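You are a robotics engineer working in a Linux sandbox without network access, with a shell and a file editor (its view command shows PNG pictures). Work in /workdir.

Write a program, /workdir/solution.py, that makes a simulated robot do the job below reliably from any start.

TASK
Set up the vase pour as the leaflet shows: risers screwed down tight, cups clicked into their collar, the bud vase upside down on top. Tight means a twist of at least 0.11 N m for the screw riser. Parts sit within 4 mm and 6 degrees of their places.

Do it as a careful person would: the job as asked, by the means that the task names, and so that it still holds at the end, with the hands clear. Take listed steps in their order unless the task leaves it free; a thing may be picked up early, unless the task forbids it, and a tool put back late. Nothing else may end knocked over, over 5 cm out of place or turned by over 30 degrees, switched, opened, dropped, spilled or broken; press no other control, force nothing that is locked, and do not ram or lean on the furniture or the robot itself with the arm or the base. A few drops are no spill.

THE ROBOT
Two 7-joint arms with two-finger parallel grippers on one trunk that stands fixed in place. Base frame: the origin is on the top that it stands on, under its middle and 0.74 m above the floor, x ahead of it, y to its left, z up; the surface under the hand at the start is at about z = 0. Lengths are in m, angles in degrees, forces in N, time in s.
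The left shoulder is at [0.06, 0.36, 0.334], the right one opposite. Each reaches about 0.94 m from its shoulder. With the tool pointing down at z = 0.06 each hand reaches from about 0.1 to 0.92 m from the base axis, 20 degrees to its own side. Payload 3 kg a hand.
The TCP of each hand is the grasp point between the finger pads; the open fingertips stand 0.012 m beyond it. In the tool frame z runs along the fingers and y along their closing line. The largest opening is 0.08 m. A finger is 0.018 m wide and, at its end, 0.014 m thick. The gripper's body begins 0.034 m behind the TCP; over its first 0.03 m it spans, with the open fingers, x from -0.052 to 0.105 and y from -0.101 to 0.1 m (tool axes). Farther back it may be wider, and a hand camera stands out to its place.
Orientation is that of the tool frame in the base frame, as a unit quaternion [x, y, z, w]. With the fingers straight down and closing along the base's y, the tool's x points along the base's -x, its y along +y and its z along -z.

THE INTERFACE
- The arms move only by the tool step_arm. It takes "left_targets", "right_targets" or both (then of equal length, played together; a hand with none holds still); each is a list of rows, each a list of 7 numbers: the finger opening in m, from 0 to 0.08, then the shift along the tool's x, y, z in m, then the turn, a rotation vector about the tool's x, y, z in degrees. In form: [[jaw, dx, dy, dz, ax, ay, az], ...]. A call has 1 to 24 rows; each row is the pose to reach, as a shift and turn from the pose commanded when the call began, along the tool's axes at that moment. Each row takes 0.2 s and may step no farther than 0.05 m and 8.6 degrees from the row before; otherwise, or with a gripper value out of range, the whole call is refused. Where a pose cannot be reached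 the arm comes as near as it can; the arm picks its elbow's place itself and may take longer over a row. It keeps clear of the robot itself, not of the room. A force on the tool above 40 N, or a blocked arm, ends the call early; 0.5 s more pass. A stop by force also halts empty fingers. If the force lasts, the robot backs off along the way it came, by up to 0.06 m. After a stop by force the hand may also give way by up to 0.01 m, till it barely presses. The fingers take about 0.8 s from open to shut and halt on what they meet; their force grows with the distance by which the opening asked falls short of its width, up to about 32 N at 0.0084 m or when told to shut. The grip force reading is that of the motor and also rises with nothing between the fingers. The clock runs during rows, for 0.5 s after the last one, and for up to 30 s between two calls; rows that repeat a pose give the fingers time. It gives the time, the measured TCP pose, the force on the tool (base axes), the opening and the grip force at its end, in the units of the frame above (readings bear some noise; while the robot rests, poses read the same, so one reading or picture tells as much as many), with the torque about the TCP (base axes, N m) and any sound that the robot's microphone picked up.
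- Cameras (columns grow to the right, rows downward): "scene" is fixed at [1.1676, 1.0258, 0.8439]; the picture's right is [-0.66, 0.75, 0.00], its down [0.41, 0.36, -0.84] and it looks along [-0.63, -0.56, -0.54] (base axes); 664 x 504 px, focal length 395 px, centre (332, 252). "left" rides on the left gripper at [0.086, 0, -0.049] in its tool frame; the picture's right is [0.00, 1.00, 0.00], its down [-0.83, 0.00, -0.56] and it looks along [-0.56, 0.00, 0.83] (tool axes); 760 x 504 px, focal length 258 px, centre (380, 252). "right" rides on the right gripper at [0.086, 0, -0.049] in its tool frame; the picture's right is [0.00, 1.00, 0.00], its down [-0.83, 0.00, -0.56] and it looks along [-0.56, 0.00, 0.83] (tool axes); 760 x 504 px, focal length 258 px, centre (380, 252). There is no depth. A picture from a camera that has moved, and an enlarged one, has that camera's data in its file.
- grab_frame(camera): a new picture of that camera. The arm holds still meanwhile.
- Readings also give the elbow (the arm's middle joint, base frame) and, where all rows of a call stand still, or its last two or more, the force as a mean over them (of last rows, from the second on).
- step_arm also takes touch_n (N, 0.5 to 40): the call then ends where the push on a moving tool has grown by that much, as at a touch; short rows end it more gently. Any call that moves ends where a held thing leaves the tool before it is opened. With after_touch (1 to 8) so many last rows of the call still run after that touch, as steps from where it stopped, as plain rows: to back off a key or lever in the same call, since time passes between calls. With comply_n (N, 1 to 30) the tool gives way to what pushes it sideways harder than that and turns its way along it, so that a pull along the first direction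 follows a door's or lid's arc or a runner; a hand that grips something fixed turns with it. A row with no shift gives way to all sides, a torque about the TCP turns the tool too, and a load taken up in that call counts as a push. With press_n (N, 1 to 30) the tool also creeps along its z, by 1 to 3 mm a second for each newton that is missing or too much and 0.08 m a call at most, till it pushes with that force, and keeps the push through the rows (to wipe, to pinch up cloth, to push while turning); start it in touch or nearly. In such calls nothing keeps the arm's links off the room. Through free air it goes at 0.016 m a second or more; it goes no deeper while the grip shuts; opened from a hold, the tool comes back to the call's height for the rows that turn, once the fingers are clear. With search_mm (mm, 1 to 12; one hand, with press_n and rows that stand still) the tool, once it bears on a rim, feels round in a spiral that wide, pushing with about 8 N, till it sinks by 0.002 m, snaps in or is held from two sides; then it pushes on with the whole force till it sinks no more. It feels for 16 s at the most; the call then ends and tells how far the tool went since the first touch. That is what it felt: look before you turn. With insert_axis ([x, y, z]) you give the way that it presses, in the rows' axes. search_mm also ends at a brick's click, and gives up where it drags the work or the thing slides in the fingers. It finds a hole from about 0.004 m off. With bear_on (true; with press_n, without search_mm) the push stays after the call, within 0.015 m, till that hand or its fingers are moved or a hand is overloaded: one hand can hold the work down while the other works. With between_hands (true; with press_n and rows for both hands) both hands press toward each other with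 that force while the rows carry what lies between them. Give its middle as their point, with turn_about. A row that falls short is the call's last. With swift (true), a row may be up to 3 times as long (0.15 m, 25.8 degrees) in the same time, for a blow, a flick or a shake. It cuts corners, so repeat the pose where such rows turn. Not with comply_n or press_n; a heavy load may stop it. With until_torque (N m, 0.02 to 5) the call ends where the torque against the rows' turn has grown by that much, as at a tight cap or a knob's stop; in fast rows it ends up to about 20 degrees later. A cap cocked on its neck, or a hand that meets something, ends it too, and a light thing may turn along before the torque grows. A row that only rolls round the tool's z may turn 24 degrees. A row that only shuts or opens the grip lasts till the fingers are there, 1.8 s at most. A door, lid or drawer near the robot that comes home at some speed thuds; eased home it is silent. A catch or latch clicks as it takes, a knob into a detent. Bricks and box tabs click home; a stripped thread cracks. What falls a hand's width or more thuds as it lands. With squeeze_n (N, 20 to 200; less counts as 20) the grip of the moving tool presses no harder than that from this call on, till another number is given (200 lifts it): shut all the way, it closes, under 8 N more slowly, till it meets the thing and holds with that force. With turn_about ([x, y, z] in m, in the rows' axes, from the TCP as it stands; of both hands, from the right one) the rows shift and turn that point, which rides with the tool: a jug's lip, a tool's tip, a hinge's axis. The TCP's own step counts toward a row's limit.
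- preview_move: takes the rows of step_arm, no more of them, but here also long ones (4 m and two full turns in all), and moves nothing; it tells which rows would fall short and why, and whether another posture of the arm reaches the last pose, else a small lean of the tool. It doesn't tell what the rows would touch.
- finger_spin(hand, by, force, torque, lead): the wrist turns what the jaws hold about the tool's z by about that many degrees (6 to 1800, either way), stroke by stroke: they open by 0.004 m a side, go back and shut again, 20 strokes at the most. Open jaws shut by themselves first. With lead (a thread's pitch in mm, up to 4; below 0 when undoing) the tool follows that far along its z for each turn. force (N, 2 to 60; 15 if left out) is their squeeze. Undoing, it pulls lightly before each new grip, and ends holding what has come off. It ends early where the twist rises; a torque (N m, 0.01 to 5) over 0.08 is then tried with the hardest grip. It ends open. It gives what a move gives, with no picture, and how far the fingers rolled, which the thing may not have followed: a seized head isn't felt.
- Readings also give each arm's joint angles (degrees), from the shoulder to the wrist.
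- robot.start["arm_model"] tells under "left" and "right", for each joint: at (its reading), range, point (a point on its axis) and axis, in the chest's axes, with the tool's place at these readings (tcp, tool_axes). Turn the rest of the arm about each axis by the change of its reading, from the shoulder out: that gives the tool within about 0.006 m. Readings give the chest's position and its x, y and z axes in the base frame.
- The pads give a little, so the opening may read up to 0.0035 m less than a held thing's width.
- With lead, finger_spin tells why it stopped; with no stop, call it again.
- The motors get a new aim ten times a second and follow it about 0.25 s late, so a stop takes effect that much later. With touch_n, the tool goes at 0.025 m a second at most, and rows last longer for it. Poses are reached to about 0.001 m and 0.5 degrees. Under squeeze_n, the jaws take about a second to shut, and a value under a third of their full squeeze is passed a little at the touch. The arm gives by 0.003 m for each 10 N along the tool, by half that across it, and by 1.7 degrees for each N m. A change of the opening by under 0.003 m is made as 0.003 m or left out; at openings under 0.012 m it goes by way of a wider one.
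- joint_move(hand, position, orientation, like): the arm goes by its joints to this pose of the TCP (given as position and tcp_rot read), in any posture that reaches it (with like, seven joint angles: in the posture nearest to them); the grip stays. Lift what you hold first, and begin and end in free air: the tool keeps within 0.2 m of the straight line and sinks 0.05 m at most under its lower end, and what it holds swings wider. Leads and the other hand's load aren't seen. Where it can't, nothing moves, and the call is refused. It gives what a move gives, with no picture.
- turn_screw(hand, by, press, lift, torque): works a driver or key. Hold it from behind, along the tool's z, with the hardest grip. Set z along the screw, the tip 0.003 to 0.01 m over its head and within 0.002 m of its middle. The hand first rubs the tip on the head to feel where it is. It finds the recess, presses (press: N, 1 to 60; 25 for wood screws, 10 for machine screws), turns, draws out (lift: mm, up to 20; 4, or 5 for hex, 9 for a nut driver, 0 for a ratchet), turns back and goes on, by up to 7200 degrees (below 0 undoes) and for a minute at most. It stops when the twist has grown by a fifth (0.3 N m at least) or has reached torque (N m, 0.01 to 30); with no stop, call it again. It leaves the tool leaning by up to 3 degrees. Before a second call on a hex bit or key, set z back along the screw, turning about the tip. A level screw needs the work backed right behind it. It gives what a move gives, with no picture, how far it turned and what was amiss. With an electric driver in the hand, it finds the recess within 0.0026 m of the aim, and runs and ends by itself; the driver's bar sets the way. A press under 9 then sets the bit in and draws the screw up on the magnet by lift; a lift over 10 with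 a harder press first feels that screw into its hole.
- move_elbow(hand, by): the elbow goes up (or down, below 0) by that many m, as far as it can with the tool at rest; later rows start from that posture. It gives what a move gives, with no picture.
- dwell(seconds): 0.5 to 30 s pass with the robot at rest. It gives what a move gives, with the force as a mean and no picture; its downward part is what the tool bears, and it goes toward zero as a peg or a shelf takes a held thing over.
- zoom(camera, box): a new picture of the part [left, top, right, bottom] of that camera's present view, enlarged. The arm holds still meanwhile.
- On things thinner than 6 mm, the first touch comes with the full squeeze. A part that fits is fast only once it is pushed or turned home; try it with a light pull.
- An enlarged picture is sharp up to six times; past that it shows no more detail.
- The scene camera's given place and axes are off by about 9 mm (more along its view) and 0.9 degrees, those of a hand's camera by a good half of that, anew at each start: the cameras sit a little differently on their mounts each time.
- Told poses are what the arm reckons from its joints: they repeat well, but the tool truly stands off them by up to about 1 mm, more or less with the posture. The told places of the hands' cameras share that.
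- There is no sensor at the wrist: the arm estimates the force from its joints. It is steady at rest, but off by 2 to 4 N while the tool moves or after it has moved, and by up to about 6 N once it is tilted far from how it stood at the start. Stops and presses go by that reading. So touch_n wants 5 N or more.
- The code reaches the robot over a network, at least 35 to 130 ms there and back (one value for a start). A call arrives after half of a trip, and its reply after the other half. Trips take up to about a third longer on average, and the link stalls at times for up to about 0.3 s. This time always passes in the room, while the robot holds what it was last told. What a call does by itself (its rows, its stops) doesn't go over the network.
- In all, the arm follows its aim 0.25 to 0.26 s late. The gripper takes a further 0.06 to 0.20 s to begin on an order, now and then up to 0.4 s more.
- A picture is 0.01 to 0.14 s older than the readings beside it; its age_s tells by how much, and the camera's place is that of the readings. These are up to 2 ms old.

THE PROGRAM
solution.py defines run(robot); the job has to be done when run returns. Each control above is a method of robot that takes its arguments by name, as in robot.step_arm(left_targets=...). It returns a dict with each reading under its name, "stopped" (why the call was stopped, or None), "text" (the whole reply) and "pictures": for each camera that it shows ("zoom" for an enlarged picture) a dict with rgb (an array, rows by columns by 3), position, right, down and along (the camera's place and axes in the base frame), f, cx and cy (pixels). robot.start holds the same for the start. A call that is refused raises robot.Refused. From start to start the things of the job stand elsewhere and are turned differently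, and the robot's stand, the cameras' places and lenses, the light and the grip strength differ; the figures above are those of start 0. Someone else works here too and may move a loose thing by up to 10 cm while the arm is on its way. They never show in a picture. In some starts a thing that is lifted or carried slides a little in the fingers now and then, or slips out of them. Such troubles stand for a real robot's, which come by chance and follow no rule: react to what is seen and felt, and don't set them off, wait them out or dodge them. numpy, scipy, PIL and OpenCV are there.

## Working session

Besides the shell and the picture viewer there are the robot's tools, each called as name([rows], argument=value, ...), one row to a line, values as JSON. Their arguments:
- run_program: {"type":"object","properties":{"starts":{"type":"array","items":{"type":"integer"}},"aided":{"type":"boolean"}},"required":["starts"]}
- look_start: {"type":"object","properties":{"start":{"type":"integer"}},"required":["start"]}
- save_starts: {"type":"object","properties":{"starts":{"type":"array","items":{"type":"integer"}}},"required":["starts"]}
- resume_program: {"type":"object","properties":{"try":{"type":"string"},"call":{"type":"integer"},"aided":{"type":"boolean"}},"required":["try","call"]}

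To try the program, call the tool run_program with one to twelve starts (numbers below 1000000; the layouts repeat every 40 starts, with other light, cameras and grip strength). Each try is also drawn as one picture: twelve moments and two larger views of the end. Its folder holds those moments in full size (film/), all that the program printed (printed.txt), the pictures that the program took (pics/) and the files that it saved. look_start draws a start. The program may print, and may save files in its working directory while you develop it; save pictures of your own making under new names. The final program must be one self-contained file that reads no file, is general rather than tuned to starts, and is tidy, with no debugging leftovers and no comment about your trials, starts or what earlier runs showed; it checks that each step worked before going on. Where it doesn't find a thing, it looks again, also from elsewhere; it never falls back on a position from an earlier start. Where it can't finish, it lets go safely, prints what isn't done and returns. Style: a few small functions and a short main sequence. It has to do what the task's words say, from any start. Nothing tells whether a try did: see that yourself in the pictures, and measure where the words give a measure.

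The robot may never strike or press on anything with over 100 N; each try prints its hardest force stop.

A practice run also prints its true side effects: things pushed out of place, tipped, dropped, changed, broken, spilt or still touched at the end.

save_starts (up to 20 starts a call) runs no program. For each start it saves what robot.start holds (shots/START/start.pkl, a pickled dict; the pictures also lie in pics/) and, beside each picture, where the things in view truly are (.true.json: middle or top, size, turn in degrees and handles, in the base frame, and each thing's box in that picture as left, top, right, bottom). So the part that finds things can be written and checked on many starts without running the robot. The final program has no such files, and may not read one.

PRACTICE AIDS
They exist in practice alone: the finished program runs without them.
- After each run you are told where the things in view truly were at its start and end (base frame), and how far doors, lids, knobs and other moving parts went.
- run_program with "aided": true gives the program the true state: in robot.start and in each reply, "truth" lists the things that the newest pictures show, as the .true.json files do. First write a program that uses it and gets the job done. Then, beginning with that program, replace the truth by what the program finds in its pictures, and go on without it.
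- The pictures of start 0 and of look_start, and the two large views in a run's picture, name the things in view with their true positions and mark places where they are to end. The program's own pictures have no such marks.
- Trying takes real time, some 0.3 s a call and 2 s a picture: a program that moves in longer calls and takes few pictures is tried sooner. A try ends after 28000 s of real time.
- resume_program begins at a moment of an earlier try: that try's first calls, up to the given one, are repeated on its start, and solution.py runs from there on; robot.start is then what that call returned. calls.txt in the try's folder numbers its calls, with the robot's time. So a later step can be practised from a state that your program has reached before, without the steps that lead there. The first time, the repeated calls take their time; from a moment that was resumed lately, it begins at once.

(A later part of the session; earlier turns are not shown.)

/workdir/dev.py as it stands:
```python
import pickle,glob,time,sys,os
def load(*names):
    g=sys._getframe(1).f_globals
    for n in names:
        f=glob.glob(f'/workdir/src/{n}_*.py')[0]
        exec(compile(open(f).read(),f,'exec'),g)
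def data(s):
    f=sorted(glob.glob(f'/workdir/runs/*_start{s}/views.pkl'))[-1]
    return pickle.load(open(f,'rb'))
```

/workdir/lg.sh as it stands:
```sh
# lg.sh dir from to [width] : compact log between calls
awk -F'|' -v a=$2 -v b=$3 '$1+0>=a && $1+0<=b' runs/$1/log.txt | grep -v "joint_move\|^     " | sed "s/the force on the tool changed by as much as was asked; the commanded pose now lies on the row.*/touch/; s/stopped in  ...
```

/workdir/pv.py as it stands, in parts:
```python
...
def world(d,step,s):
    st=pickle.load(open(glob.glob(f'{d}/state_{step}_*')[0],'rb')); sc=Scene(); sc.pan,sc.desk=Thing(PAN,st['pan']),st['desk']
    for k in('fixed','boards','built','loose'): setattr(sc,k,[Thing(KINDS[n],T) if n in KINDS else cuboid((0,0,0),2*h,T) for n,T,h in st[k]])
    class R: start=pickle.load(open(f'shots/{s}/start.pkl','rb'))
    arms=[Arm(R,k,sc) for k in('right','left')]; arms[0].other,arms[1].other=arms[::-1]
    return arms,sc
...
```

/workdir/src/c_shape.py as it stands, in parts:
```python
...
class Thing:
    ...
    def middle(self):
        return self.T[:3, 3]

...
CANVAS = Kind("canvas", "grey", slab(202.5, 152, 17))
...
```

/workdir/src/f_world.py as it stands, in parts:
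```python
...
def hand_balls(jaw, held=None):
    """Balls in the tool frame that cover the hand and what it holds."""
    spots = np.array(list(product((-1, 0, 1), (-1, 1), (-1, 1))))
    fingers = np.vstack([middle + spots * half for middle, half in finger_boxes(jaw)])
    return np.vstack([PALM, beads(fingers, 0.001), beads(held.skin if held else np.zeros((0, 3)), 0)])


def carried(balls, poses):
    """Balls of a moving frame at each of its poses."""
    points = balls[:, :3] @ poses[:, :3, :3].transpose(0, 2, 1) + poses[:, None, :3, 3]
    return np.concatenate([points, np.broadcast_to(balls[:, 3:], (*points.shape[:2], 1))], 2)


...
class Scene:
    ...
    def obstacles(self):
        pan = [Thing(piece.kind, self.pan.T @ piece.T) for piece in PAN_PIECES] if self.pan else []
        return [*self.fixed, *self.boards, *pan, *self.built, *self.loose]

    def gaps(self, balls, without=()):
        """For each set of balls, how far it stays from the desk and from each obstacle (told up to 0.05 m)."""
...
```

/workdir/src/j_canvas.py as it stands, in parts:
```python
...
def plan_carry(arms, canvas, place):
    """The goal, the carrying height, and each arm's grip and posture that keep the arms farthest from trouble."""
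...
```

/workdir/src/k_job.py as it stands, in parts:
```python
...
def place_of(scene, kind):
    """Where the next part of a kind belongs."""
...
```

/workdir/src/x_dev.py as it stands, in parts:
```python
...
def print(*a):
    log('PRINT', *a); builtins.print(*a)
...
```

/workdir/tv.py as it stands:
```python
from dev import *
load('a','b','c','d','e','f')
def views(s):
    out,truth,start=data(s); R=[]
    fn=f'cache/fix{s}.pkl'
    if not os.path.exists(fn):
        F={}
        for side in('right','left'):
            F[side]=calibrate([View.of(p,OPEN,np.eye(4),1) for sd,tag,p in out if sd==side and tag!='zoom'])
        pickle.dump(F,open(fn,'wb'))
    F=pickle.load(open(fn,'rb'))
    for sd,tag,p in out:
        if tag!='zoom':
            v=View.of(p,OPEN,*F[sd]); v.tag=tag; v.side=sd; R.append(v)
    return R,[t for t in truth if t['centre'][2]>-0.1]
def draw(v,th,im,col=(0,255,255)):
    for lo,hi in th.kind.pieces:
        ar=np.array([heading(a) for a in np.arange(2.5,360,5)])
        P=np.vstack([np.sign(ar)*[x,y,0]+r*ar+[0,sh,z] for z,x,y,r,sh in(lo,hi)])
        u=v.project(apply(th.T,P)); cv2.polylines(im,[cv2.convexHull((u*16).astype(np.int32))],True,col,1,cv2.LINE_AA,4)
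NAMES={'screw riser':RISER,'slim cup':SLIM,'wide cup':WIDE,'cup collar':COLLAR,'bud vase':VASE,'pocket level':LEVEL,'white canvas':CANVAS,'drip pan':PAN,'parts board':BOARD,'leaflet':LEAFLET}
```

run_program(starts=[0,1,2,3,4,5,6,12], aided=true)

```text
start 0: the program ran to its end; ended at 1521 s after 647 calls; force stops 0; side effects: vp riser1 on the floor; picture: runs/022_start0/film.png
truly, at the start (base frame, m): drip pan middle [0.529, 0.01, 0.014], turned -153.0 degrees; white canvas middle [0.583, 0.303, 0.045], turned 88.0 degrees; pocket level middle [0.6, -0.212, 0.023], turned -173.0 degrees; wide cup middle [0.395, 0.333, 0.047], turned -55.0 degrees; bud vase middle [0.377, 0.509, 0.027], turned -168.0 degrees; screw riser middle [0.679, -0.376, 0.026], turned -74.0 degrees; screw riser middle [0.662, -0.277, 0.026], turned 133.0 degrees; screw riser middle [0.571, -0.392, 0.026], turned 23.0 degrees; screw riser middle [0.591, -0.274, 0.026], turned 149.0 degrees; cup collar middle [0.472, -0.364, 0.022], turned 97.0 degrees; slim cup middle [0.511, -0.241, 0.026], turned 176.0 degrees; parts board middle [0.54, -0.295, 0.005], turned 97.0 degrees; parts board middle [0.533, 0.305, 0.025], turned 88.0 degrees; paint-stained t-shirt middle [0.29, -0.535, 0.054], its own corners (two of the hem, then the upper outer ends) [[0.269, -0.629, 0.002], [0.273, -0.592, 0.001], [0.368, -0.634, 0.021], [0.306, -0.63, 0.002]], the middle of its top edge [0.289, -0.486, 0.099], 12% lying open
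truly, at the end (base frame, m): drip pan middle [0.525, 0.01, 0.014], turned -155.0 degrees; white canvas middle [0.583, 0.303, 0.045], turned 88.0 degrees; pocket level middle [0.6, -0.212, 0.023], turned -173.0 degrees; wide cup middle [0.395, 0.333, 0.047], turned -55.0 degrees; bud vase middle [0.377, 0.509, 0.027], turned -168.0 degrees; screw riser middle [1.324, -0.485, -0.723], turned 126.0 degrees; screw riser middle [0.451, 0.019, 0.035], turned -180.0 degrees; screw riser middle [0.567, 0.072, 0.035], turned 108.0 degrees; screw riser middle [0.599, 0.002, 0.035], turned -137.0 degrees; cup collar middle [0.472, -0.364, 0.022], turned 97.0 degrees; slim cup middle [0.511, -0.241, 0.026], turned 176.0 degrees; paint-stained t-shirt middle [0.29, -0.535, 0.054], its own corners (two of the hem, then the upper outer ends) [[0.269, -0.629, 0.002], [0.273, -0.592, 0.001], [0.368, -0.634, 0.021], [0.306, -0.63, 0.002]], the middle of its top edge [0.289, -0.486, 0.099], 12% lying open; parts board middle [0.533, 0.305, 0.025], turned 88.0 degrees; parts board middle [0.54, -0.295, 0.005], turned 97.0 degrees
Setback: the riser is no longer in the fingers
Setback: the riser has moved
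Setback: the riser has moved
Setback: the riser has moved
Setback: the riser has moved
Setback: the riser has moved
Setback: the riser has moved
Setback: the riser has moved
Setback: the riser has moved
Setback: the riser has moved
Not done: riser, canvas, level, wide cup, collar, slim cup, vase

start 1: the program ran to its end; ended at 1559 s after 559 calls; force stops 2, the hardest at 40 N; side effects: none; picture: runs/022_start1/film.png
truly, at the start (base frame, m): drip pan middle [0.457, 0.027, 0.014], turned -167.0 degrees; white canvas middle [0.497, 0.344, 0.045], turned 88.0 degrees; pocket level middle [0.532, -0.183, 0.023], turned -169.0 degrees; wide cup middle [0.356, 0.268, 0.047], turned -174.0 degrees; bud vase middle [0.334, 0.379, 0.061], turned 11.0 degrees; screw riser middle [0.592, -0.302, 0.026], turned 114.0 degrees; screw riser middle [0.585, -0.244, 0.032], turned 101.0 degrees; screw riser middle [0.526, -0.332, 0.032], turned 101.0 degrees; screw riser middle [0.418, -0.185, 0.026], turned 2.0 degrees; cup collar middle [0.454, -0.391, 0.021], turned -75.0 degrees; slim cup middle [0.438, -0.266, 0.026], turned 77.0 degrees; parts board middle [0.478, -0.27, 0.005], turned 101.0 degrees; parts board middle [0.447, 0.346, 0.025], turned 88.0 degrees; leaflet middle [0.163, -0.047, 0.133], turned 88.0 degrees; paint-stained t-shirt middle [0.24, -0.535, 0.054], its own corners (two of the hem, then the upper outer ends) [[0.219, -0.629, 0.002], [0.223, -0.592, 0.001], [0.318, -0.634, 0.021], [0.256, -0.63, 0.002]], the middle of its top edge [0.239, -0.486, 0.099], 12% lying open
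truly, at the end (base frame, m): drip pan middle [0.458, 0.026, 0.014], turned -170.0 degrees; white canvas middle [0.461, 0.072, 0.056], turned 39.0 degrees; pocket level middle [0.532, -0.183, 0.023], turned -169.0 degrees; wide cup middle [0.343, 0.266, 0.047], turned -173.0 degrees; bud vase middle [0.334, 0.379, 0.061], turned 11.0 degrees; screw riser middle [0.402, -0.023, 0.035], turned -165.0 degrees; screw riser middle [0.388, 0.053, 0.035], turned 104.0 degrees; screw riser middle [0.527, -0.001, 0.035], turned 118.0 degrees; screw riser middle [0.514, 0.075, 0.035], turned 106.0 degrees; cup collar middle [0.454, -0.391, 0.021], turned -75.0 degrees; slim cup middle [0.438, -0.266, 0.026], turned 77.0 degrees; paint-stained t-shirt middle [0.24, -0.535, 0.054], its own corners (two of the hem, then the upper outer ends) [[0.219, -0.629, 0.002], [0.223, -0.592, 0.001], [0.318, -0.634, 0.021], [0.256, -0.63, 0.002]], the middle of its top edge [0.239, -0.486, 0.099], 12% lying open; parts board middle [0.447, 0.346, 0.025], turned 88.0 degrees; parts board middle [0.478, -0.27, 0.005], turned 101.0 degrees
Setback: the fingers did not close on the canvas's corners
Setback: the fingers did not close on the canvas's corners
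Setback: the right hand was held up
Setback: the right hand was held up
Setback: the right hand was held up
Setback: the canvas did not get to its place
Setback: the right hand was held up
Setback: the right hand was held up
Setback: no room to carry the canvas
Not done: canvas, level, wide cup, collar, slim cup, vase

start 2: the program ran to its end; ended at 1496 s after 496 calls; force stops 0; side effects: none; picture: runs/022_start2/film.png
truly, at the start (base frame, m): drip pan middle [0.572, 0.057, 0.014], turned 4.0 degrees; white canvas middle [0.634, 0.35, 0.045], turned 89.0 degrees; pocket level middle [0.626, -0.174, 0.023], turned 77.0 degrees; wide cup middle [0.485, 0.415, 0.047], turned -171.0 degrees; bud vase middle [0.369, 0.304, 0.052], turned -143.0 degrees; screw riser middle [0.694, -0.245, 0.026], turned -149.0 degrees; screw riser middle [0.699, -0.173, 0.026], turned -135.0 degrees; screw riser middle [0.636, -0.279, 0.032], turned 95.0 degrees; screw riser middle [0.524, -0.317, 0.026], turned 95.0 degrees; cup collar middle [0.535, -0.243, 0.022], turned 6.0 degrees; slim cup middle [0.511, -0.18, 0.067], turned 95.0 degrees; parts board middle [0.584, 0.351, 0.025], turned 89.0 degrees; parts board middle [0.595, -0.213, 0.005], turned 95.0 degrees; paint-stained t-shirt middle [0.34, -0.485, 0.054], its own corners (two of the hem, then the upper outer ends) [[0.319, -0.579, 0.002], [0.323, -0.542, 0.001], [0.418, -0.583, 0.021], [0.356, -0.58, 0.002]], the middle of its top edge [0.339, -0.436, 0.099], 12% lying open; leaflet middle [0.258, 0.022, 0.133], turned 101.0 degrees
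truly, at the end (base frame, m): drip pan middle [0.567, 0.045, 0.014], turned 0.0 degrees; white canvas middle [0.593, 0.343, 0.048], turned 87.0 degrees; pocket level middle [0.626, -0.174, 0.023], turned 77.0 degrees; wide cup middle [0.472, 0.424, 0.047], turned -173.0 degrees; bud vase middle [0.369, 0.304, 0.052], turned -143.0 degrees; screw riser middle [0.631, 0.084, 0.035], turned -131.0 degrees; screw riser middle [0.631, 0.007, 0.035], turned -153.0 degrees; screw riser middle [0.503, 0.006, 0.035], turned 92.0 degrees; screw riser middle [0.503, 0.083, 0.035], turned -137.0 degrees; cup collar middle [0.535, -0.243, 0.022], turned 6.0 degrees; slim cup middle [0.511, -0.18, 0.067], turned 95.0 degrees; paint-stained t-shirt middle [0.34, -0.485, 0.054], its own corners (two of the hem, then the upper outer ends) [[0.319, -0.579, 0.002], [0.323, -0.542, 0.001], [0.418, -0.583, 0.021], [0.356, -0.58, 0.002]], the middle of its top edge [0.339, -0.436, 0.099], 12% lying open; parts board middle [0.564, 0.356, 0.025], turned 86.0 degrees; parts board middle [0.595, -0.213, 0.005], turned 95.0 degrees
Setback: the fingers did not close on the canvas's corners
Setback: the right hand was held up
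Setback: the fingers did not close on the canvas's corners
Setback: the right hand was held up
Setback: the fingers did not close on the canvas's corners
Setback: the right hand was held up
Setback: the right hand was held up
Setback: the right hand was held up
Setback: the right hand was held up
Not done: canvas, level, wide cup, collar, slim cup, vase

start 3: the program ran to its end; ended at 1722 s after 671 calls; force stops 3, the hardest at 40 N; side effects: none; picture: runs/022_start3/film.png
truly, at the start (base frame, m): drip pan middle [0.56, 0.06, 0.014], turned 90.0 degrees; white canvas middle [0.625, 0.354, 0.045], turned 89.0 degrees; pocket level middle [0.703, -0.217, 0.023], turned 128.0 degrees; wide cup middle [0.458, 0.293, 0.047], turned 174.0 degrees; bud vase middle [0.332, 0.343, 0.028], turned -166.0 degrees; screw riser middle [0.648, -0.109, 0.021], turned 173.0 degrees; screw riser middle [0.562, -0.228, 0.026], turned 45.0 degrees; screw riser middle [0.624, -0.244, 0.026], turned -103.0 degrees; screw riser middle [0.7, -0.315, 0.026], turned 8.0 degrees; cup collar middle [0.534, -0.309, 0.022], turned 96.0 degrees; slim cup middle [0.55, -0.143, 0.026], turned 47.0 degrees; parts board middle [0.575, 0.355, 0.025], turned 89.0 degrees; parts board middle [0.601, -0.241, 0.005], turned 96.0 degrees; leaflet middle [0.267, -0.043, 0.133], turned 80.0 degrees; paint-stained t-shirt middle [0.34, -0.485, 0.054], its own corners (two of the hem, then the upper outer ends) [[0.319, -0.579, 0.002], [0.323, -0.542, 0.001], [0.418, -0.583, 0.021], [0.356, -0.58, 0.002]], the middle of its top edge [0.339, -0.436, 0.099], 12% lying open
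truly, at the end (base frame, m): drip pan middle [0.553, 0.053, 0.014], turned 88.0 degrees; white canvas middle [0.617, 0.349, 0.045], turned 91.0 degrees; pocket level middle [0.704, -0.217, 0.023], turned 128.0 degrees; wide cup middle [0.457, 0.3, 0.047], turned 174.0 degrees; bud vase middle [0.332, 0.343, 0.028], turned -166.0 degrees; screw riser middle [0.516, 0.118, 0.035], turned -120.0 degrees; screw riser middle [0.593, 0.116, 0.035], turned -165.0 degrees; screw riser middle [0.512, -0.009, 0.035], turned -67.0 degrees; screw riser middle [0.589, -0.012, 0.035], turned 59.0 degrees; cup collar middle [0.534, -0.309, 0.022], turned 96.0 degrees; slim cup middle [0.55, -0.143, 0.026], turned 47.0 degrees; paint-stained t-shirt middle [0.34, -0.485, 0.054], its own corners (two of the hem, then the upper outer ends) [[0.319, -0.579, 0.002], [0.323, -0.542, 0.001], [0.418, -0.583, 0.021], [0.356, -0.58, 0.002]], the middle of its top edge [0.339, -0.436, 0.099], 12% lying open; parts board middle [0.575, 0.355, 0.025], turned 89.0 degrees; parts board middle [0.601, -0.241, 0.005], turned 96.0 degrees
Setback: no room to handle the riser
Setback: the riser is no longer in the fingers
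Setback: no free way for the right arm
Setback: the fingers did not close on the canvas's corners
Setback: the right hand was held up
Setback: the right hand was held up
Setback: the right hand was held up
Setback: the right hand was held up
Setback: the right hand was held up
Setback: the right hand was held up
Setback: the right hand was held up
Setback: the right hand was held up
Not done: canvas, level, wide cup, collar, slim cup, vase

start 4: the program ran to its end; ended at 1210 s after 515 calls; force stops 0; side effects: none; picture: runs/022_start4/film.png
truly, at the start (base frame, m): drip pan middle [0.546, 0.072, 0.014], turned 94.0 degrees; white canvas middle [0.639, 0.385, 0.045], turned 93.0 degrees; pocket level middle [0.694, -0.209, 0.023], turned 18.0 degrees; wide cup middle [0.377, 0.446, 0.038], turned 143.0 degrees; bud vase middle [0.455, 0.306, 0.061], turned -67.0 degrees; screw riser middle [0.695, -0.283, 0.026], turned 120.0 degrees; screw riser middle [0.634, -0.303, 0.026], turned 149.0 degrees; screw riser middle [0.56, -0.235, 0.026], turned 163.0 degrees; screw riser middle [0.598, -0.089, 0.017], turned -72.0 degrees; cup collar middle [0.671, -0.13, 0.022], turned 17.0 degrees; slim cup middle [0.539, -0.164, 0.026], turned -123.0 degrees; parts board middle [0.583, -0.241, 0.005], turned 106.0 degrees; parts board middle [0.589, 0.383, 0.025], turned 93.0 degrees; paint-stained t-shirt middle [0.34, -0.485, 0.054], its own corners (two of the hem, then the upper outer ends) [[0.319, -0.579, 0.002], [0.323, -0.542, 0.001], [0.418, -0.584, 0.021], [0.356, -0.58, 0.002]], the middle of its top edge [0.339, -0.436, 0.099], 12% lying open; leaflet middle [0.237, 0.014, 0.133], turned 95.0 degrees
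truly, at the end (base frame, m): drip pan middle [0.545, 0.07, 0.014], turned 91.0 degrees; white canvas middle [0.639, 0.385, 0.045], turned 93.0 degrees; pocket level middle [0.675, -0.235, 0.023], turned -90.0 degrees; wide cup middle [0.377, 0.446, 0.038], turned 143.0 degrees; bud vase middle [0.455, 0.306, 0.061], turned -67.0 degrees; screw riser middle [0.508, 0.005, 0.035], turned 15.0 degrees; screw riser middle [0.582, 0.135, 0.035], turned 164.0 degrees; screw riser middle [0.536, -0.112, 0.017], turned -150.0 degrees; screw riser middle [0.585, 0.007, 0.035], turned 117.0 degrees; cup collar middle [0.69, -0.369, 0.013], turned 32.0 degrees; slim cup middle [0.538, -0.165, 0.026], turned -124.0 degrees; paint-stained t-shirt middle [0.34, -0.485, 0.054], its own corners (two of the hem, then the upper outer ends) [[0.319, -0.579, 0.002], [0.323, -0.542, 0.001], [0.418, -0.584, 0.021], [0.356, -0.58, 0.002]], the middle of its top edge [0.339, -0.436, 0.099], 12% lying open; parts board middle [0.589, 0.383, 0.025], turned 93.0 degrees; parts board middle [0.583, -0.241, 0.005], turned 106.0 degrees
Setback: no room to handle the riser
Setback: the riser is no longer in the fingers
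Setback: no room to handle the riser
Setback: no room to handle the riser
Setback: no room to handle the riser
Setback: no room to handle the riser
Setback: no room to handle the riser
Setback: no room to handle the riser
Setback: no room to handle the riser
Setback: no room to handle the riser
Not done: riser, canvas, level, wide cup, collar, slim cup, vase

start 5: the program ran to its end; ended at 1509 s after 499 calls; force stops 0; side effects: none; picture: runs/022_start5/film.png
truly, at the start (base frame, m): drip pan middle [0.547, -0.01, 0.014], turned -15.0 degrees; white canvas middle [0.585, 0.31, 0.045], turned 91.0 degrees; pocket level middle [0.6, -0.205, 0.023], turned -180.0 degrees; wide cup middle [0.329, 0.37, 0.038], turned -90.0 degrees; bud vase middle [0.439, 0.352, 0.061], turned 91.0 degrees; screw riser middle [0.689, -0.372, 0.023], turned -97.0 degrees; screw riser middle [0.671, -0.275, 0.026], turned 86.0 degrees; screw riser middle [0.633, -0.328, 0.026], turned -87.0 degrees; screw riser middle [0.593, -0.481, 0.017], turned 72.0 degrees; cup collar middle [0.49, -0.343, 0.022], turned -53.0 degrees; slim cup middle [0.499, -0.237, 0.026], turned -24.0 degrees; parts board middle [0.53, -0.28, 0.005], turned 90.0 degrees; parts board middle [0.535, 0.309, 0.025], turned 91.0 degrees; paint-stained t-shirt middle [0.29, -0.535, 0.054], its own corners (two of the hem, then the upper outer ends) [[0.269, -0.629, 0.002], [0.273, -0.592, 0.001], [0.368, -0.633, 0.021], [0.306, -0.63, 0.002]], the middle of its top edge [0.289, -0.486, 0.099], 12% lying open; leaflet middle [0.207, -0.09, 0.133], turned 85.0 degrees
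truly, at the end (base frame, m): drip pan middle [0.541, -0.024, 0.014], turned -16.0 degrees; white canvas middle [0.523, 0.271, 0.044], turned 112.0 degrees; pocket level middle [0.6, -0.205, 0.023], turned -180.0 degrees; wide cup middle [0.329, 0.37, 0.038], turned -90.0 degrees; bud vase middle [0.554, 0.514, 0.052], turned -44.0 degrees; screw riser middle [0.49, 0.03, 0.035], turned -105.0 degrees; screw riser middle [0.592, -0.079, 0.035], turned 45.0 degrees; screw riser middle [0.613, -0.005, 0.035], turned -139.0 degrees; screw riser middle [0.469, -0.044, 0.035], turned -58.0 degrees; cup collar middle [0.49, -0.343, 0.022], turned -53.0 degrees; slim cup middle [0.499, -0.237, 0.026], turned -24.0 degrees; paint-stained t-shirt middle [0.29, -0.535, 0.054], its own corners (two of the hem, then the upper outer ends) [[0.269, -0.629, 0.002], [0.273, -0.592, 0.001], [0.368, -0.633, 0.021], [0.306, -0.63, 0.002]], the middle of its top edge [0.289, -0.486, 0.099], 12% lying open; parts board middle [0.522, 0.293, 0.025], turned 91.0 degrees; parts board middle [0.53, -0.28, 0.005], turned 90.0 degrees
Setback: the riser has moved
Setback: the fingers did not close on the canvas's corners
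Setback: the right hand was held up
Setback: the fingers did not close on the canvas's corners
Setback: the fingers did not close on the canvas's corners
Setback: the right hand was held up
Setback: the fingers did not close on the canvas's corners
Setback: the right hand was held up
Setback: no room to carry the canvas
Setback: the right hand was held up
Not done: canvas, level, wide cup, collar, slim cup, vase

start 6: the program ran to its end; ended at 1673 s after 615 calls; force stops 0; side effects: none; picture: runs/022_start6/film.png
truly, at the start (base frame, m): drip pan middle [0.571, -0.049, 0.014], turned -6.0 degrees; white canvas middle [0.646, 0.263, 0.045], turned 100.0 degrees; pocket level middle [0.557, -0.222, 0.023], turned -23.0 degrees; wide cup middle [0.483, 0.173, 0.047], turned 154.0 degrees; bud vase middle [0.363, 0.297, 0.028], turned 100.0 degrees; screw riser middle [0.658, -0.394, 0.026], turned 165.0 degrees; screw riser middle [0.697, -0.255, 0.026], turned -147.0 degrees; screw riser middle [0.626, -0.308, 0.026], turned -175.0 degrees; screw riser middle [0.698, -0.336, 0.026], turned 131.0 degrees; cup collar middle [0.566, -0.417, 0.022], turned -4.0 degrees; slim cup middle [0.55, -0.277, 0.026], turned 49.0 degrees; parts board middle [0.596, 0.254, 0.025], turned 100.0 degrees; parts board middle [0.588, -0.333, 0.005], turned 75.0 degrees; paint-stained t-shirt middle [0.34, -0.585, 0.054], its own corners (two of the hem, then the upper outer ends) [[0.319, -0.679, 0.002], [0.323, -0.642, 0.001], [0.418, -0.683, 0.021], [0.356, -0.68, 0.002]], the middle of its top edge [0.339, -0.536, 0.099], 12% lying open; leaflet middle [0.242, -0.034, 0.133], turned 109.0 degrees
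truly, at the end (base frame, m): drip pan middle [0.57, -0.054, 0.014], turned -8.0 degrees; white canvas middle [0.616, 0.246, 0.046], turned 97.0 degrees; pocket level middle [0.557, -0.222, 0.023], turned -23.0 degrees; wide cup middle [0.475, 0.164, 0.047], turned 151.0 degrees; bud vase middle [0.363, 0.297, 0.028], turned 100.0 degrees; screw riser middle [0.628, -0.102, 0.035], turned 179.0 degrees; screw riser middle [0.501, -0.083, 0.035], turned -107.0 degrees; screw riser middle [0.639, -0.026, 0.035], turned -117.0 degrees; screw riser middle [0.512, -0.007, 0.035], turned 45.0 degrees; cup collar middle [0.566, -0.417, 0.022], turned -4.0 degrees; slim cup middle [0.55, -0.277, 0.026], turned 49.0 degrees; paint-stained t-shirt middle [0.34, -0.585, 0.054], its own corners (two of the hem, then the upper outer ends) [[0.319, -0.679, 0.002], [0.323, -0.642, 0.001], [0.418, -0.683, 0.021], [0.356, -0.68, 0.002]], the middle of its top edge [0.339, -0.536, 0.099], 12% lying open; parts board middle [0.588, -0.333, 0.005], turned 75.0 degrees; parts board middle [0.595, 0.252, 0.025], turned 100.0 degrees
Setback: no room to handle the riser
Setback: the fingers did not close on the canvas's corners
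Setback: the fingers did not close on the canvas's corners
Setback: the fingers did not close on the canvas's corners
Setback: the fingers did not close on the canvas's corners
Setback: the fingers did not close on the canvas's corners
Setback: the left hand was held up
Setback: the left hand was held up
Setback: the left hand was held up
Setback: the left hand was held up
Not done: canvas, level, wide cup, collar, slim cup, vase

start 12: the program ran to its end; ended at 1758 s after 655 calls; force stops 4, the hardest at 40 N; side effects: none; picture: runs/022_start12/film.png
truly, at the start (base frame, m): drip pan middle [0.555, 0.02, 0.014], turned 87.0 degrees; white canvas middle [0.591, 0.313, 0.045], turned 93.0 degrees; pocket level middle [0.682, -0.185, 0.023], turned -145.0 degrees; wide cup middle [0.442, 0.268, 0.047], turned -171.0 degrees; bud vase middle [0.325, 0.299, 0.052], turned 157.0 degrees; screw riser middle [0.623, -0.333, 0.026], turned -62.0 degrees; screw riser middle [0.6, -0.251, 0.026], turned -74.0 degrees; screw riser middle [0.527, -0.212, 0.026], turned 128.0 degrees; screw riser middle [0.583, -0.174, 0.026], turned -39.0 degrees; cup collar middle [0.509, -0.379, 0.022], turned 178.0 degrees; slim cup middle [0.463, -0.244, 0.067], turned 93.0 degrees; parts board middle [0.545, -0.28, 0.005], turned 93.0 degrees; parts board middle [0.541, 0.311, 0.025], turned 93.0 degrees; paint-stained t-shirt middle [0.29, -0.535, 0.054], its own corners (two of the hem, then the upper outer ends) [[0.269, -0.629, 0.002], [0.273, -0.592, 0.001], [0.368, -0.634, 0.021], [0.306, -0.63, 0.002]], the middle of its top edge [0.289, -0.486, 0.099], 12% lying open
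truly, at the end (base frame, m): drip pan middle [0.545, 0.014, 0.014], turned 82.0 degrees; white canvas middle [0.591, 0.313, 0.045], turned 93.0 degrees; pocket level middle [0.682, -0.185, 0.023], turned -145.0 degrees; wide cup middle [0.443, 0.279, 0.047], turned -171.0 degrees; bud vase middle [0.325, 0.299, 0.052], turned 157.0 degrees; screw riser middle [0.574, -0.055, 0.035], turned 11.0 degrees; screw riser middle [0.498, -0.044, 0.035], turned -48.0 degrees; screw riser middle [0.592, 0.072, 0.035], turned -135.0 degrees; screw riser middle [0.516, 0.083, 0.035], turned -29.0 degrees; cup collar middle [0.509, -0.379, 0.022], turned 178.0 degrees; slim cup middle [0.463, -0.244, 0.067], turned 93.0 degrees; paint-stained t-shirt middle [0.29, -0.535, 0.054], its own corners (two of the hem, then the upper outer ends) [[0.269, -0.629, 0.002], [0.273, -0.592, 0.001], [0.368, -0.634, 0.021], [0.306, -0.63, 0.002]], the middle of its top edge [0.289, -0.486, 0.099], 12% lying open; parts board middle [0.541, 0.311, 0.025], turned 93.0 degrees; parts board middle [0.545, -0.28, 0.005], turned 93.0 degrees
Setback: the riser has moved
Setback: the right hand was held up
Setback: the right hand was held up
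Setback: the right hand was held up
Setback: the right hand was held up
Setback: the right hand was held up
Setback: the right hand was held up
Setback: the right hand was held up
Setback: the right hand was held up
Setback: the right hand was held up
Not done: canvas, level, wide cup, collar, slim cup, vase
```

```bash
cd /workdir; for s in 1 2 6 12; do echo "--- $s"; n=$(grep -m1 "STEP 5" runs/022_start$s/log.txt | cut -d'|' -f1); bash lg.sh 022_start$s $n $((n+34)) 230 | grep -v "^[0-9|]* s  [rl] [^rl]*$" | head -14; done
```

```text
--- 1
204|958 === STEP 5 canvas cpu 40
209|964 pan pan [458.4 26.4 10.0] tilt 0.0 yaw -169.9 | err [0.4 0.4 -0.0] tilt 0 yaw -170.0
215|974 refit canvas [497.4 343.4 44.6] tilt 0.0 yaw 87.4 | err [0.4 -0.6 -0.4] tilt 0 yaw 88.0 sup 0.96 moved [0.6 -0.9 -0.4]
215|974 carry 0.09 turn -77 [('[425.9 253.8 53.9]', 5, -0.09), ('[570.7 434.6 36.9]', 25, -0.42)]
226|999 s {'touch_n': 8} r [426.7 253.2 54.6] w56.0 F[0.9, -1.7, -1.0]  
227|1002 s {'touch_n': 8} l [570.9 435.0 36.1] w56.0 F[0.0, 0.9, -1.2]  
228|1005 s {'squeeze_n': 20} r [423.3 249.3 52.0] w15.2 F[-7.1, -8.0, 0.9] l [574.6 442.1 37.7] w1.9 F[5.6, 6.5, -1.8] ['STOP 2: the held thing left the tool; the commanded pose is now the measured one'] 
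228|1005 PRINT Setback: the fingers did not close on the canvas's corners
228|1005 === STEP 5 canvas cpu 44
--- 2
262|1075 === STEP 5 canvas cpu 45
267|1080 pan pan [566.7 45.5 10.0] tilt 0.0 yaw 0.3 | err [-0.3 0.5 -0.0] tilt 0 yaw 0.0
273|1089 refit canvas [633.0 350.5 44.5] tilt 0.0 yaw 89.5 | err [-1.0 0.5 -0.5] tilt 0 yaw 89.0 sup 0.98 moved [-0.3 -0.5 -2.0]
273|1089 carry 0.09 turn 91 [('[563.2 256.9 38.5]', 15, -0.26), ('[702.8 444.0 38.5]', 15, -0.26)]
283|1114 s {'touch_n': 8} r [563.6 257.5 38.6] w56.0 F[0.9, 0.8, 1.7]  
284|1117 s {'touch_n': 8} l [703.4 444.3 38.5] w56.0 F[2.0, 1.4, 1.5]  
285|1120 s {'squeeze_n': 20} r [560.4 253.2 33.8] w23.8 F[-7.9, -12.5, 0.1] l [706.0 452.2 41.6] w23.9 F[8.9, 13.0, 1.8]  
285|1120 PRINT Setback: the fingers did not close on the canvas's corners
285|1120 === STEP 5 canvas cpu 52
287|1124 s  r [557.9 251.9 62.5] w36.2 F[-1.2, -2.5, -0.3] ['STOP 2: the held thing left the tool; the commanded pose is now the measured one'] 
287|1124 PRINT Setback: the right hand was held up
287|1124 === STEP 5 canvas cpu 52
--- 6
238|1001 === STEP 5 canvas cpu 43
243|1008 pan pan [570.5 -53.9 10.0] tilt 0.0 yaw -8.3 | err [0.5 0.1 -0.0] tilt 0 yaw -8.0
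249|1016 refit canvas [646.9 262.3 44.1] tilt 0.0 yaw 100.0 | err [0.9 -0.7 -0.9] tilt 0 yaw 100.0 sup 0.98 moved [-0.1 -0.1 -0.8]
249|1016 carry 0.115 turn 72 [('[595.3 157.6 38.1]', 15, -0.26), ('[698.4 367.0 38.1]', 15, -0.26)]
259|1045 s {'touch_n': 8} r [595.7 156.9 37.8] w55.5 F[-0.4, -1.7, -0.1]  
260|1048 s {'touch_n': 8} l [698.8 367.2 38.9] w55.9 F[0.2, -0.2, 0.3]  
261|1051 s {'squeeze_n': 20} r [594.8 150.5 34.4] w18.6 F[-6.5, -18.8, 0.3] l [701.4 376.9 40.1] w18.2 F[7.5, 17.5, -0.4]  
261|1051 PRINT Setback: the fingers did not close on the canvas's corners
261|1051 === STEP 5 canvas cpu 54
262|1053 s  r [594.7 154.6 35.9] w33.4 F[0.4, -4.3, 0.1] ['STOP 2: the held thing left the tool; the commanded pose is now the measured one'] 
--- 12
312|1168 === STEP 5 canvas cpu 52
317|1174 pan pan [544.9 15.1 10.0] tilt 0.0 yaw 81.7 | err [-0.1 1.1 -0.0] tilt 0 yaw 82.0
323|1183 refit canvas [591.5 313.5 46.0] tilt 0.0 yaw 93.0 | err [0.5 0.5 1.0] tilt 0 yaw 93.0 sup 0.98 moved [0.1 -0.4 -0.9]
323|1183 carry 0.09 turn -11 [('[528.0 216.3 41.7]', 5, -0.09), ('[655.3 411.2 40.0]', 15, -0.26)]
332|1204 s {'touch_n': 8} r [528.1 215.6 50.2] w55.9 F[-0.2, 0.0, -1.7] ["STOP 3: touch
332|1204 PRINT Setback: the right hand was held up
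332|1204 === STEP 5 canvas cpu 56
```

```bash
cd /workdir && sed -n '/carrying the canvas/,/the steps of/p' runs/017_start14/solution.py | head -120
```

```text
# ---------------------------------------------------------------- carrying the canvas between both hands

CORNER_JAW, CORNER_PLAY, CLAMP_FORCE = 0.04, 0.008, 10
CANVAS_BALLS = beads(floor_grid((-0.092, 0.093), (-0.069, 0.07), 0, 0.023).reshape(-1, 3), 0.0085)


def corner_grips(corner):
    """Tool poses in the canvas's frame with the fingers astride a corner, each with its cost."""
    outward = unit(corner)
    edge = CANVAS.half * (corner - Z) - outward * CORNER_JAW / 2
    return [(pose(edge + Z * up, downward(bearing(outward), lean)) @ pose((-0.009, 0, -finger), turn(Z, spin)),
             abs(lean - 15) / 30 + 400 * up)
            for up, finger in ((0, 0.005), (0.005, 0.012)) for lean in (5, 15, 25, 35) for spin in (0, 180)]


def carry_path(start, goal, height):
    """The canvas's poses on the way up, across and down."""
    stops = [start, *(shifted(T, Z * (height - T[2, 3])) for T in (start, goal)), goal]
    return np.array([T for a, b in zip(stops, stops[1:]) for T in line(a, b, 0.015, 4)])


def corner_plans(arm, canvas, corner, path):
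    """Cost, grip, first posture and body of each way in which an arm can hold a corner along a path."""
    balls, plans = hand_balls(CORNER_JAW), []
    for grip, cost in corner_grips(corner):
        clear = shifted(grip, unit(corner * CANVAS.half) * CORNER_PLAY)
        if arm.scene.risk(carried(balls, path[[0, -1]] @ clear), [canvas]).max() < np.inf:
            for posture in arm.chain.postures(canvas.T @ grip)[:4]:
                postures = arm.chain.follow(posture, path @ grip)
                if postures is not None and arm.is_clear(postures, balls, without=[canvas]):
                    plans.append((cost + arm.chain.strain(postures).max(), grip, posture, arm_balls(arm.chain, postures[::3], PALM[::3])))
    return plans


def plan_carry(arms, canvas, place):
    """The goal, the carrying height, and each arm's grip and posture that keep the arms farthest from trouble."""
    options = []
    for spin, (a, b), height in product(spins(CANVAS, 180), product((-1, 1), repeat=2), (0.1, 0.145)):
        corner, goal = a * X + b * Y, place @ spin
        path = carry_path(canvas.T, goal, height)
        if (canvas.T[:3, :3] @ corner)[1] < 0 and arms[0].scene.gaps(carried(CANVAS_BALLS, path[3:-3]), [canvas]).min() > 0.005:
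            for right, left in product(*(corner_plans(arm, canvas, side * corner, path) for arm, side in zip(arms, (1, -1)))):
                gap = gap_between(right[3], left[3]).min()
                if gap > 0.02:
                    options.append((right[0] + left[0] + 0.1 / gap + 5 * height, goal, height, (right[1:3], left[1:3])))
    if not options:
        raise Blocked("no room to carry the canvas", canvas.middle)
    return min(options, key=lambda option: option[0])[1:]


def span(arms):
    """The level direction from the right hand to the left one."""
    return unit((arms[1].T - arms[0].T)[:3, 3] * (X + Y))


def draw_together(arms, by, **options):
    """Moves each hand toward the other one."""
    paths = [line(arm.T, shifted(arm.T, side * by * span(arms)), 0.001, 7) for arm, side in zip(arms, (1, -1))]
    return move_together(arms, [path[-min(map(len, paths)):] for path in paths], **options)


def clamp_force(arms):
    reply = arms[0].call("dwell", seconds=0.5)
    return np.subtract(reply["left_force"], reply["right_force"]) @ span(arms) / 2


def held_canvas(arms, grips):
    """The canvas's pose as the two hands that clamp it give it."""
    corners = [apply(arm.T, apply(inverse(grip), grip[:3, 3])) for arm, grip in zip(arms, grips)]
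    frames = [arm.T @ inverse(grip) for arm, grip in zip(arms, grips)]
    have, want = corners[1] - corners[0], frames[0][:3, :3] @ (grips[1] - grips[0])[:3, 3]
    return pose((frames[0] + frames[1])[:3, 3] / 2, turn(Z, bearing(have) - bearing(want)) @ frames[0][:3, :3])


def clamp(arms, canvas, holds):
    """Brings the fingers astride two opposite corners and presses them toward each other."""
    for arm in arms:
        arm.park()
    for arm, (grip, posture) in zip(arms[::-1], holds[::-1]):
        tool = canvas.T @ grip
        arm.set_jaw(CORNER_JAW)
        arm.approach(tool, posture, BACK_OFF * Z + CORNER_PLAY * unit((tool[:3, 3] - canvas.middle) * (X + Y)))
        if vacated(canvas, arm.look()):
            raise Trouble("the canvas has moved")
    for arm in arms:
        arm.move(shifted(arm.T, -BACK_OFF * Z), touch_n=8)
    slack = clamp_force(arms)
    draw_together(arms, CORNER_PLAY - 0.002)
    for _ in range(8):
        if clamp_force(arms) - slack > CLAMP_FORCE:
            return
        draw_together(arms, 0.001)
    raise Trouble("the hands did not meet the canvas")


def carry(arms, grips, poses, **options):
    """Takes the clamped canvas through poses; tells whether nothing stopped it."""
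    now = inverse(held_canvas(arms, grips))
    return move_together(arms, [[T @ now @ arm.T for T in poses] for arm in arms], **options)


def unclamp(arms):
    draw_together(arms, -CORNER_PLAY - 0.002)
    for arm in arms:
        arm.retreat([BACK_OFF * Z, -BACK_OFF * arm.T[:3, 2]])


def lay_canvas(arms, canvas, place):
    """Carries the canvas to its place and lets it down there."""
    goal, height, holds = plan_carry(arms, canvas, place)
    grips = [grip for grip, _ in holds]
    clamp(arms, canvas, holds)
    try:
        above = shifted(goal, Z * 0.016)
        if not carry(arms, grips, carry_path(held_canvas(arms, grips), above, height)):
            raise Trouble("the canvas was held up on its way")
        clamp_force(arms)
        carry(arms, grips, [above] * 2)
    finally:
        now = held_canvas(arms, grips)
```

```bash
cd /workdir && for s in 0 1 2 3 4 5 6 12; do echo "--- $s"; awk '/survey/{n++; f=1; next} /^     /{ if(f) {a[n]=a[n] "\n" $0}; next} {f=0} END{for(i=1;i<=n;i++){c=gsub(/\n/,"\n",a[i]); printf "%d ",c}; print ""}' runs/022_start$s/log.txt; done; grep -A11 -m2 "survey" runs/022_start12/log.txt | cut -c1-120; n=$(grep -m1 "STEP 5" runs/017_start14/log.txt | cut -d'|' -f1); bash lg.sh 017_start14 $((n+18)) $((n+50)) 150 | head -30
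```

```text
--- 0
11 10 7 7 7 7 7 7 7 7 
--- 1
11 7 7 7 7 7 7 7 7 
--- 2
11 7 7 7 7 7 
--- 3
11 11 9 7 7 7 7 7 7 7 7 
--- 4
11 8 
--- 5
11 8 7 7 7 7 
--- 6
11 7 7 7 7 7 7 7 7 
--- 12
11 8 7 7 7 7 7 7 7 7 
40|60 survey 
     pan [555.5 20.9 10.0] tilt 0.0 yaw 87.3 | err [0.5 0.9 -0.0] tilt 0 yaw 87.0 
     canvas [591.7 314.3 46.8] tilt 0.9 yaw 93.0 | err [0.7 1.3 1.8] tilt 0 yaw 93.0 
     wide cup [442.1 269.0 48.7] tilt 0.4 yaw -121.3 | err [0.1 1.0 1.7] tilt 0 yaw -171.0 
     vase [325.6 299.0 55.3] tilt 179.2 yaw 9.1 | err [0.6 0.0 3.3] tilt 0 yaw 157.0 
     slim cup [462.3 -243.2 68.5] tilt 0.3 yaw -63.8 | err [-0.7 0.8 1.5] tilt 0 yaw 93.0 
     riser [527.3 -210.6 25.7] tilt 86.8 yaw 37.2 | err [0.3 1.4 -0.3] tilt 90 yaw 128.0 
     riser [583.0 -172.1 27.2] tilt 90.6 yaw -127.6 | err [-0.0 1.9 1.2] tilt 90 yaw -39.0 
     riser [622.1 -332.8 25.7] tilt 90.2 yaw -151.5 | err [-0.9 0.2 -0.3] tilt 90 yaw -62.0 
     riser [599.1 -249.8 25.5] tilt 89.7 yaw -163.9 | err [-0.9 1.2 -0.5] tilt 90 yaw -74.0 
     collar [508.8 -378.6 20.9] tilt 2.6 yaw 149.9 | err [-0.2 0.4 -1.1] tilt 0 yaw 178.0 
     level [684.3 -182.4 24.8] tilt 3.6 yaw 35.0 | err [2.3 2.6 1.8] tilt 0 yaw -145.0
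--
274|950 survey 
     pan [545.6 14.5 10.0] tilt 0.0 yaw 82.3 | err [0.6 0.5 -0.0] tilt 0 yaw 82.0 
     canvas [591.4 313.9 46.8] tilt 0.0 yaw 93.0 | err [0.4 0.9 1.8] tilt 0 yaw 93.0 
     wide cup [442.0 268.9 48.7] tilt 0.0 yaw 62.8 | err [-0.0 0.9 1.7] tilt 0 yaw -171.0 
     vase [325.1 299.0 54.6] tilt 180.0 yaw -163.1 | err [0.1 -0.0 2.6] tilt 0 yaw 157.0 
     slim cup [462.4 -243.3 68.7] tilt 0.0 yaw 118.1 | err [-0.6 0.7 1.7] tilt 0 yaw 93.0 
     collar [509.2 -378.5 21.5] tilt 0.0 yaw -45.0 | err [0.2 0.5 -0.5] tilt 0 yaw 178.0 
     level [684.1 -182.8 24.8] tilt 0.0 yaw 34.8 | err [2.1 2.2 1.8] tilt 0 yaw -145.0 
     riser [638.7 -252.5 32.8] tilt 3.1 yaw 140.6 | err [-0.3 1.5 0.8] tilt 0 yaw -49.0
275|954    joint_move  r [654.4 -277.5 303.1] w79.9 F[0.1, 0.8, 1.5]  
276|955    joint_move  r [704.1 -40.0 235.3] w79.9 F[0.1, 0.5, 1.8]  
278|957    joint_move  r [427.5 133.7 235.3] w79.9 F[0.5, 0.4, -1.1]  
298|1116 s {'touch_n': 8} r [563.4 149.5 37.5] w40.0 F[-0.8, 1.9, 0.3] Tz0.07 
299|1119 s {'touch_n': 8} l [709.2 351.9 38.2] w40.0 F[-0.2, 2.3, 1.1] Tz0.16 
300|1120    dwell {'seconds': 0.5} 
300|1120 clamp 0.3
301|1122 s  r [567.5 153.6 37.9] w40.0 F[-0.2, 1.3, 0.7] Tz-0.05 l [705.8 347.0 37.8] w40.0 F[2.0, 2.5, 1.0] Tz0.13 
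302|1123    dwell {'seconds': 0.5} 
302|1123 clamp 1.1
303|1123 s  r [567.7 154.6 37.7] w40.0 F[-0.2, 2.3, 0.6] Tz-0.06 l [705.3 346.1 37.7] w40.0 F[1.5, 1.9, -0.3] Tz0.13 
304|1124    dwell {'seconds': 0.5} 
304|1124 clamp 0.3
305|1125 s  r [568.3 155.5 37.8] w40.0 F[-1.5, 3.1, 0.4] Tz-0.13 l [704.8 345.4 37.6] w40.0 F[1.4, 2.0, 0.2] Tz0.2 
306|1126    dwell {'seconds': 0.5} 
306|1126 clamp 0.3
307|1127 s  r [568.8 156.0 37.7] w40.0 F[-3.1, 1.1, 1.4] Tz-0.12 l [704.2 344.6 37.5] w40.0 F[2.3, 3.2, -0.8] Tz0.11 
308|1128    dwell {'seconds': 0.5} 
308|1128 clamp 2.7
309|1129 s  r [568.9 156.3 37.4] w40.2 F[-4.4, -1.1, 1.8] Tz-0.09 l [704.2 344.8 37.6] w40.2 F[3.0, 4.7, -0.4] Tz0.09 
310|1130    dwell {'seconds': 0.5} 
310|1130 clamp 5.1
311|1131 s  r [569.3 156.4 37.2] w40.4 F[-4.3, -3.6, 1.3] Tz-0.1 l [703.7 344.9 38.3] w40.4 F[4.4, 7.7, -0.8] Tz0.0 
312|1132    dwell {'seconds': 0.5} 
312|1132 clamp 7.1
313|1133 s  r [569.3 157.2 36.4] w38.8 F[-5.4, -7.1, 1.6] Tz-0.03 l [704.0 346.1 38.9] w39.0 F[6.7, 10.8, 0.1] Tz-0.01 
314|1134    dwell {'seconds': 0.5} 
314|1134 clamp 10.7
315|1140 s  r [676.0 -88.7 93.9] w40.0 F[3.6, -2.8, -0.2] Tz0.08 l [516.2 83.7 95.0] w38.6 F[-4.2, 5.8, -1.6] Tz-0.01 
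316|1143 s  r [684.5 -110.7 64.4] w37.4 F[8.0, -4.9, 0.1] Tz0.17 l [495.2 33.8 67.0] w34.8 F[-12.3, 11.1, -0.3] Tz0.07 
317|1144    dwell {'seconds': 0.5} 
317|1144 clamp 9.6
318|1145 s  r [683.1 -109.4 64.7] w41.4 F[6.6, -4.2, -0.3] Tz-0.05 l [496.9 32.1 68.4] w39.0 F[-7.8, 7.3, -3.4] Tz0.0 
```

```bash
cd /workdir && cat > t29.py <<'E'
from pv import *
arms,sc=world('runs/022_start12',4,12)
c=[t for t in sc.loose if t.kind is CANVAS][0]; print([(t.kind.name,t.middle.round(3)) for t in sc.loose])
goal,h,holds=plan_carry(arms,c,place_of(sc,CANVAS))
for arm,(g,q) in zip(arms,holds):
    T=c.T@g; print(T[:3].round(3)); gaps=sc.gaps(carried(hand_balls(0.056),T[None]),[c])[0]
    print([(t.kind.name,round(x*1000,1)) for t,x in zip([o for o in sc.obstacles() if o is not c],gaps[1:]) if x<0.02])
E
python3 t29.py; bash lg.sh 022_start12 323 345 200
```

```text
[('canvas', array([0.591, 0.314, 0.047])), ('wide cup', array([0.442, 0.269, 0.049])), ('vase', array([0.325, 0.299, 0.055])), ('slim cup', array([ 0.462, -0.243,  0.069])), ('collar', array([ 0.509, -0.378,  0.021])), ('level', array([ 0.684, -0.183,  0.025]))]
[[-0.666 -0.744  0.058  0.528]
 [-0.741  0.669  0.065  0.217]
 [-0.087 -0.    -0.996  0.043]]
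[('board', np.float64(19.8)), ('wide cup', np.float64(-12.8))]
[[ 0.646  0.744 -0.173  0.655]
 [ 0.718 -0.669 -0.192  0.412]
 [-0.259  0.    -0.966  0.041]]
[('board', np.float64(16.8))]
323|1183 refit canvas [591.5 313.5 46.0] tilt 0.0 yaw 93.0 | err [0.5 0.5 1.0] tilt 0 yaw 93.0 sup 0.98 moved [0.1 -0.4 -0.9]
323|1183 carry 0.09 turn -11 [('[528.0 216.3 41.7]', 5, -0.09), ('[655.3 411.2 40.0]', 15, -0.26)]
325|1190 s  l [420.0 460.0 340.5] w55.9 F[0.7, -1.1, 1.5]  
327|1195 s  r [420.5 -459.4 340.0] w55.9 F[-0.7, 0.9, 0.5]  
332|1204 s {'touch_n': 8} r [528.1 215.6 50.2] w55.9 F[-0.2, 0.0, -1.7] ["STOP 3: touch
332|1204 PRINT Setback: the right hand was held up
332|1204 === STEP 5 canvas cpu 56
333|1205 s  r [528.1 215.7 50.7] w70.7 F[-0.2, 0.8, 2.1]  
334|1208 s  r [524.9 212.0 110.0] w70.7 F[-0.2, 0.9, -0.8]  
336|1213 s  r [523.7 212.6 110.0] w79.5 F[1.1, -0.4, -0.4]  
345|1223 s  l [420.2 459.5 340.0] w79.9 F[1.6, -0.6, 1.5]  
```

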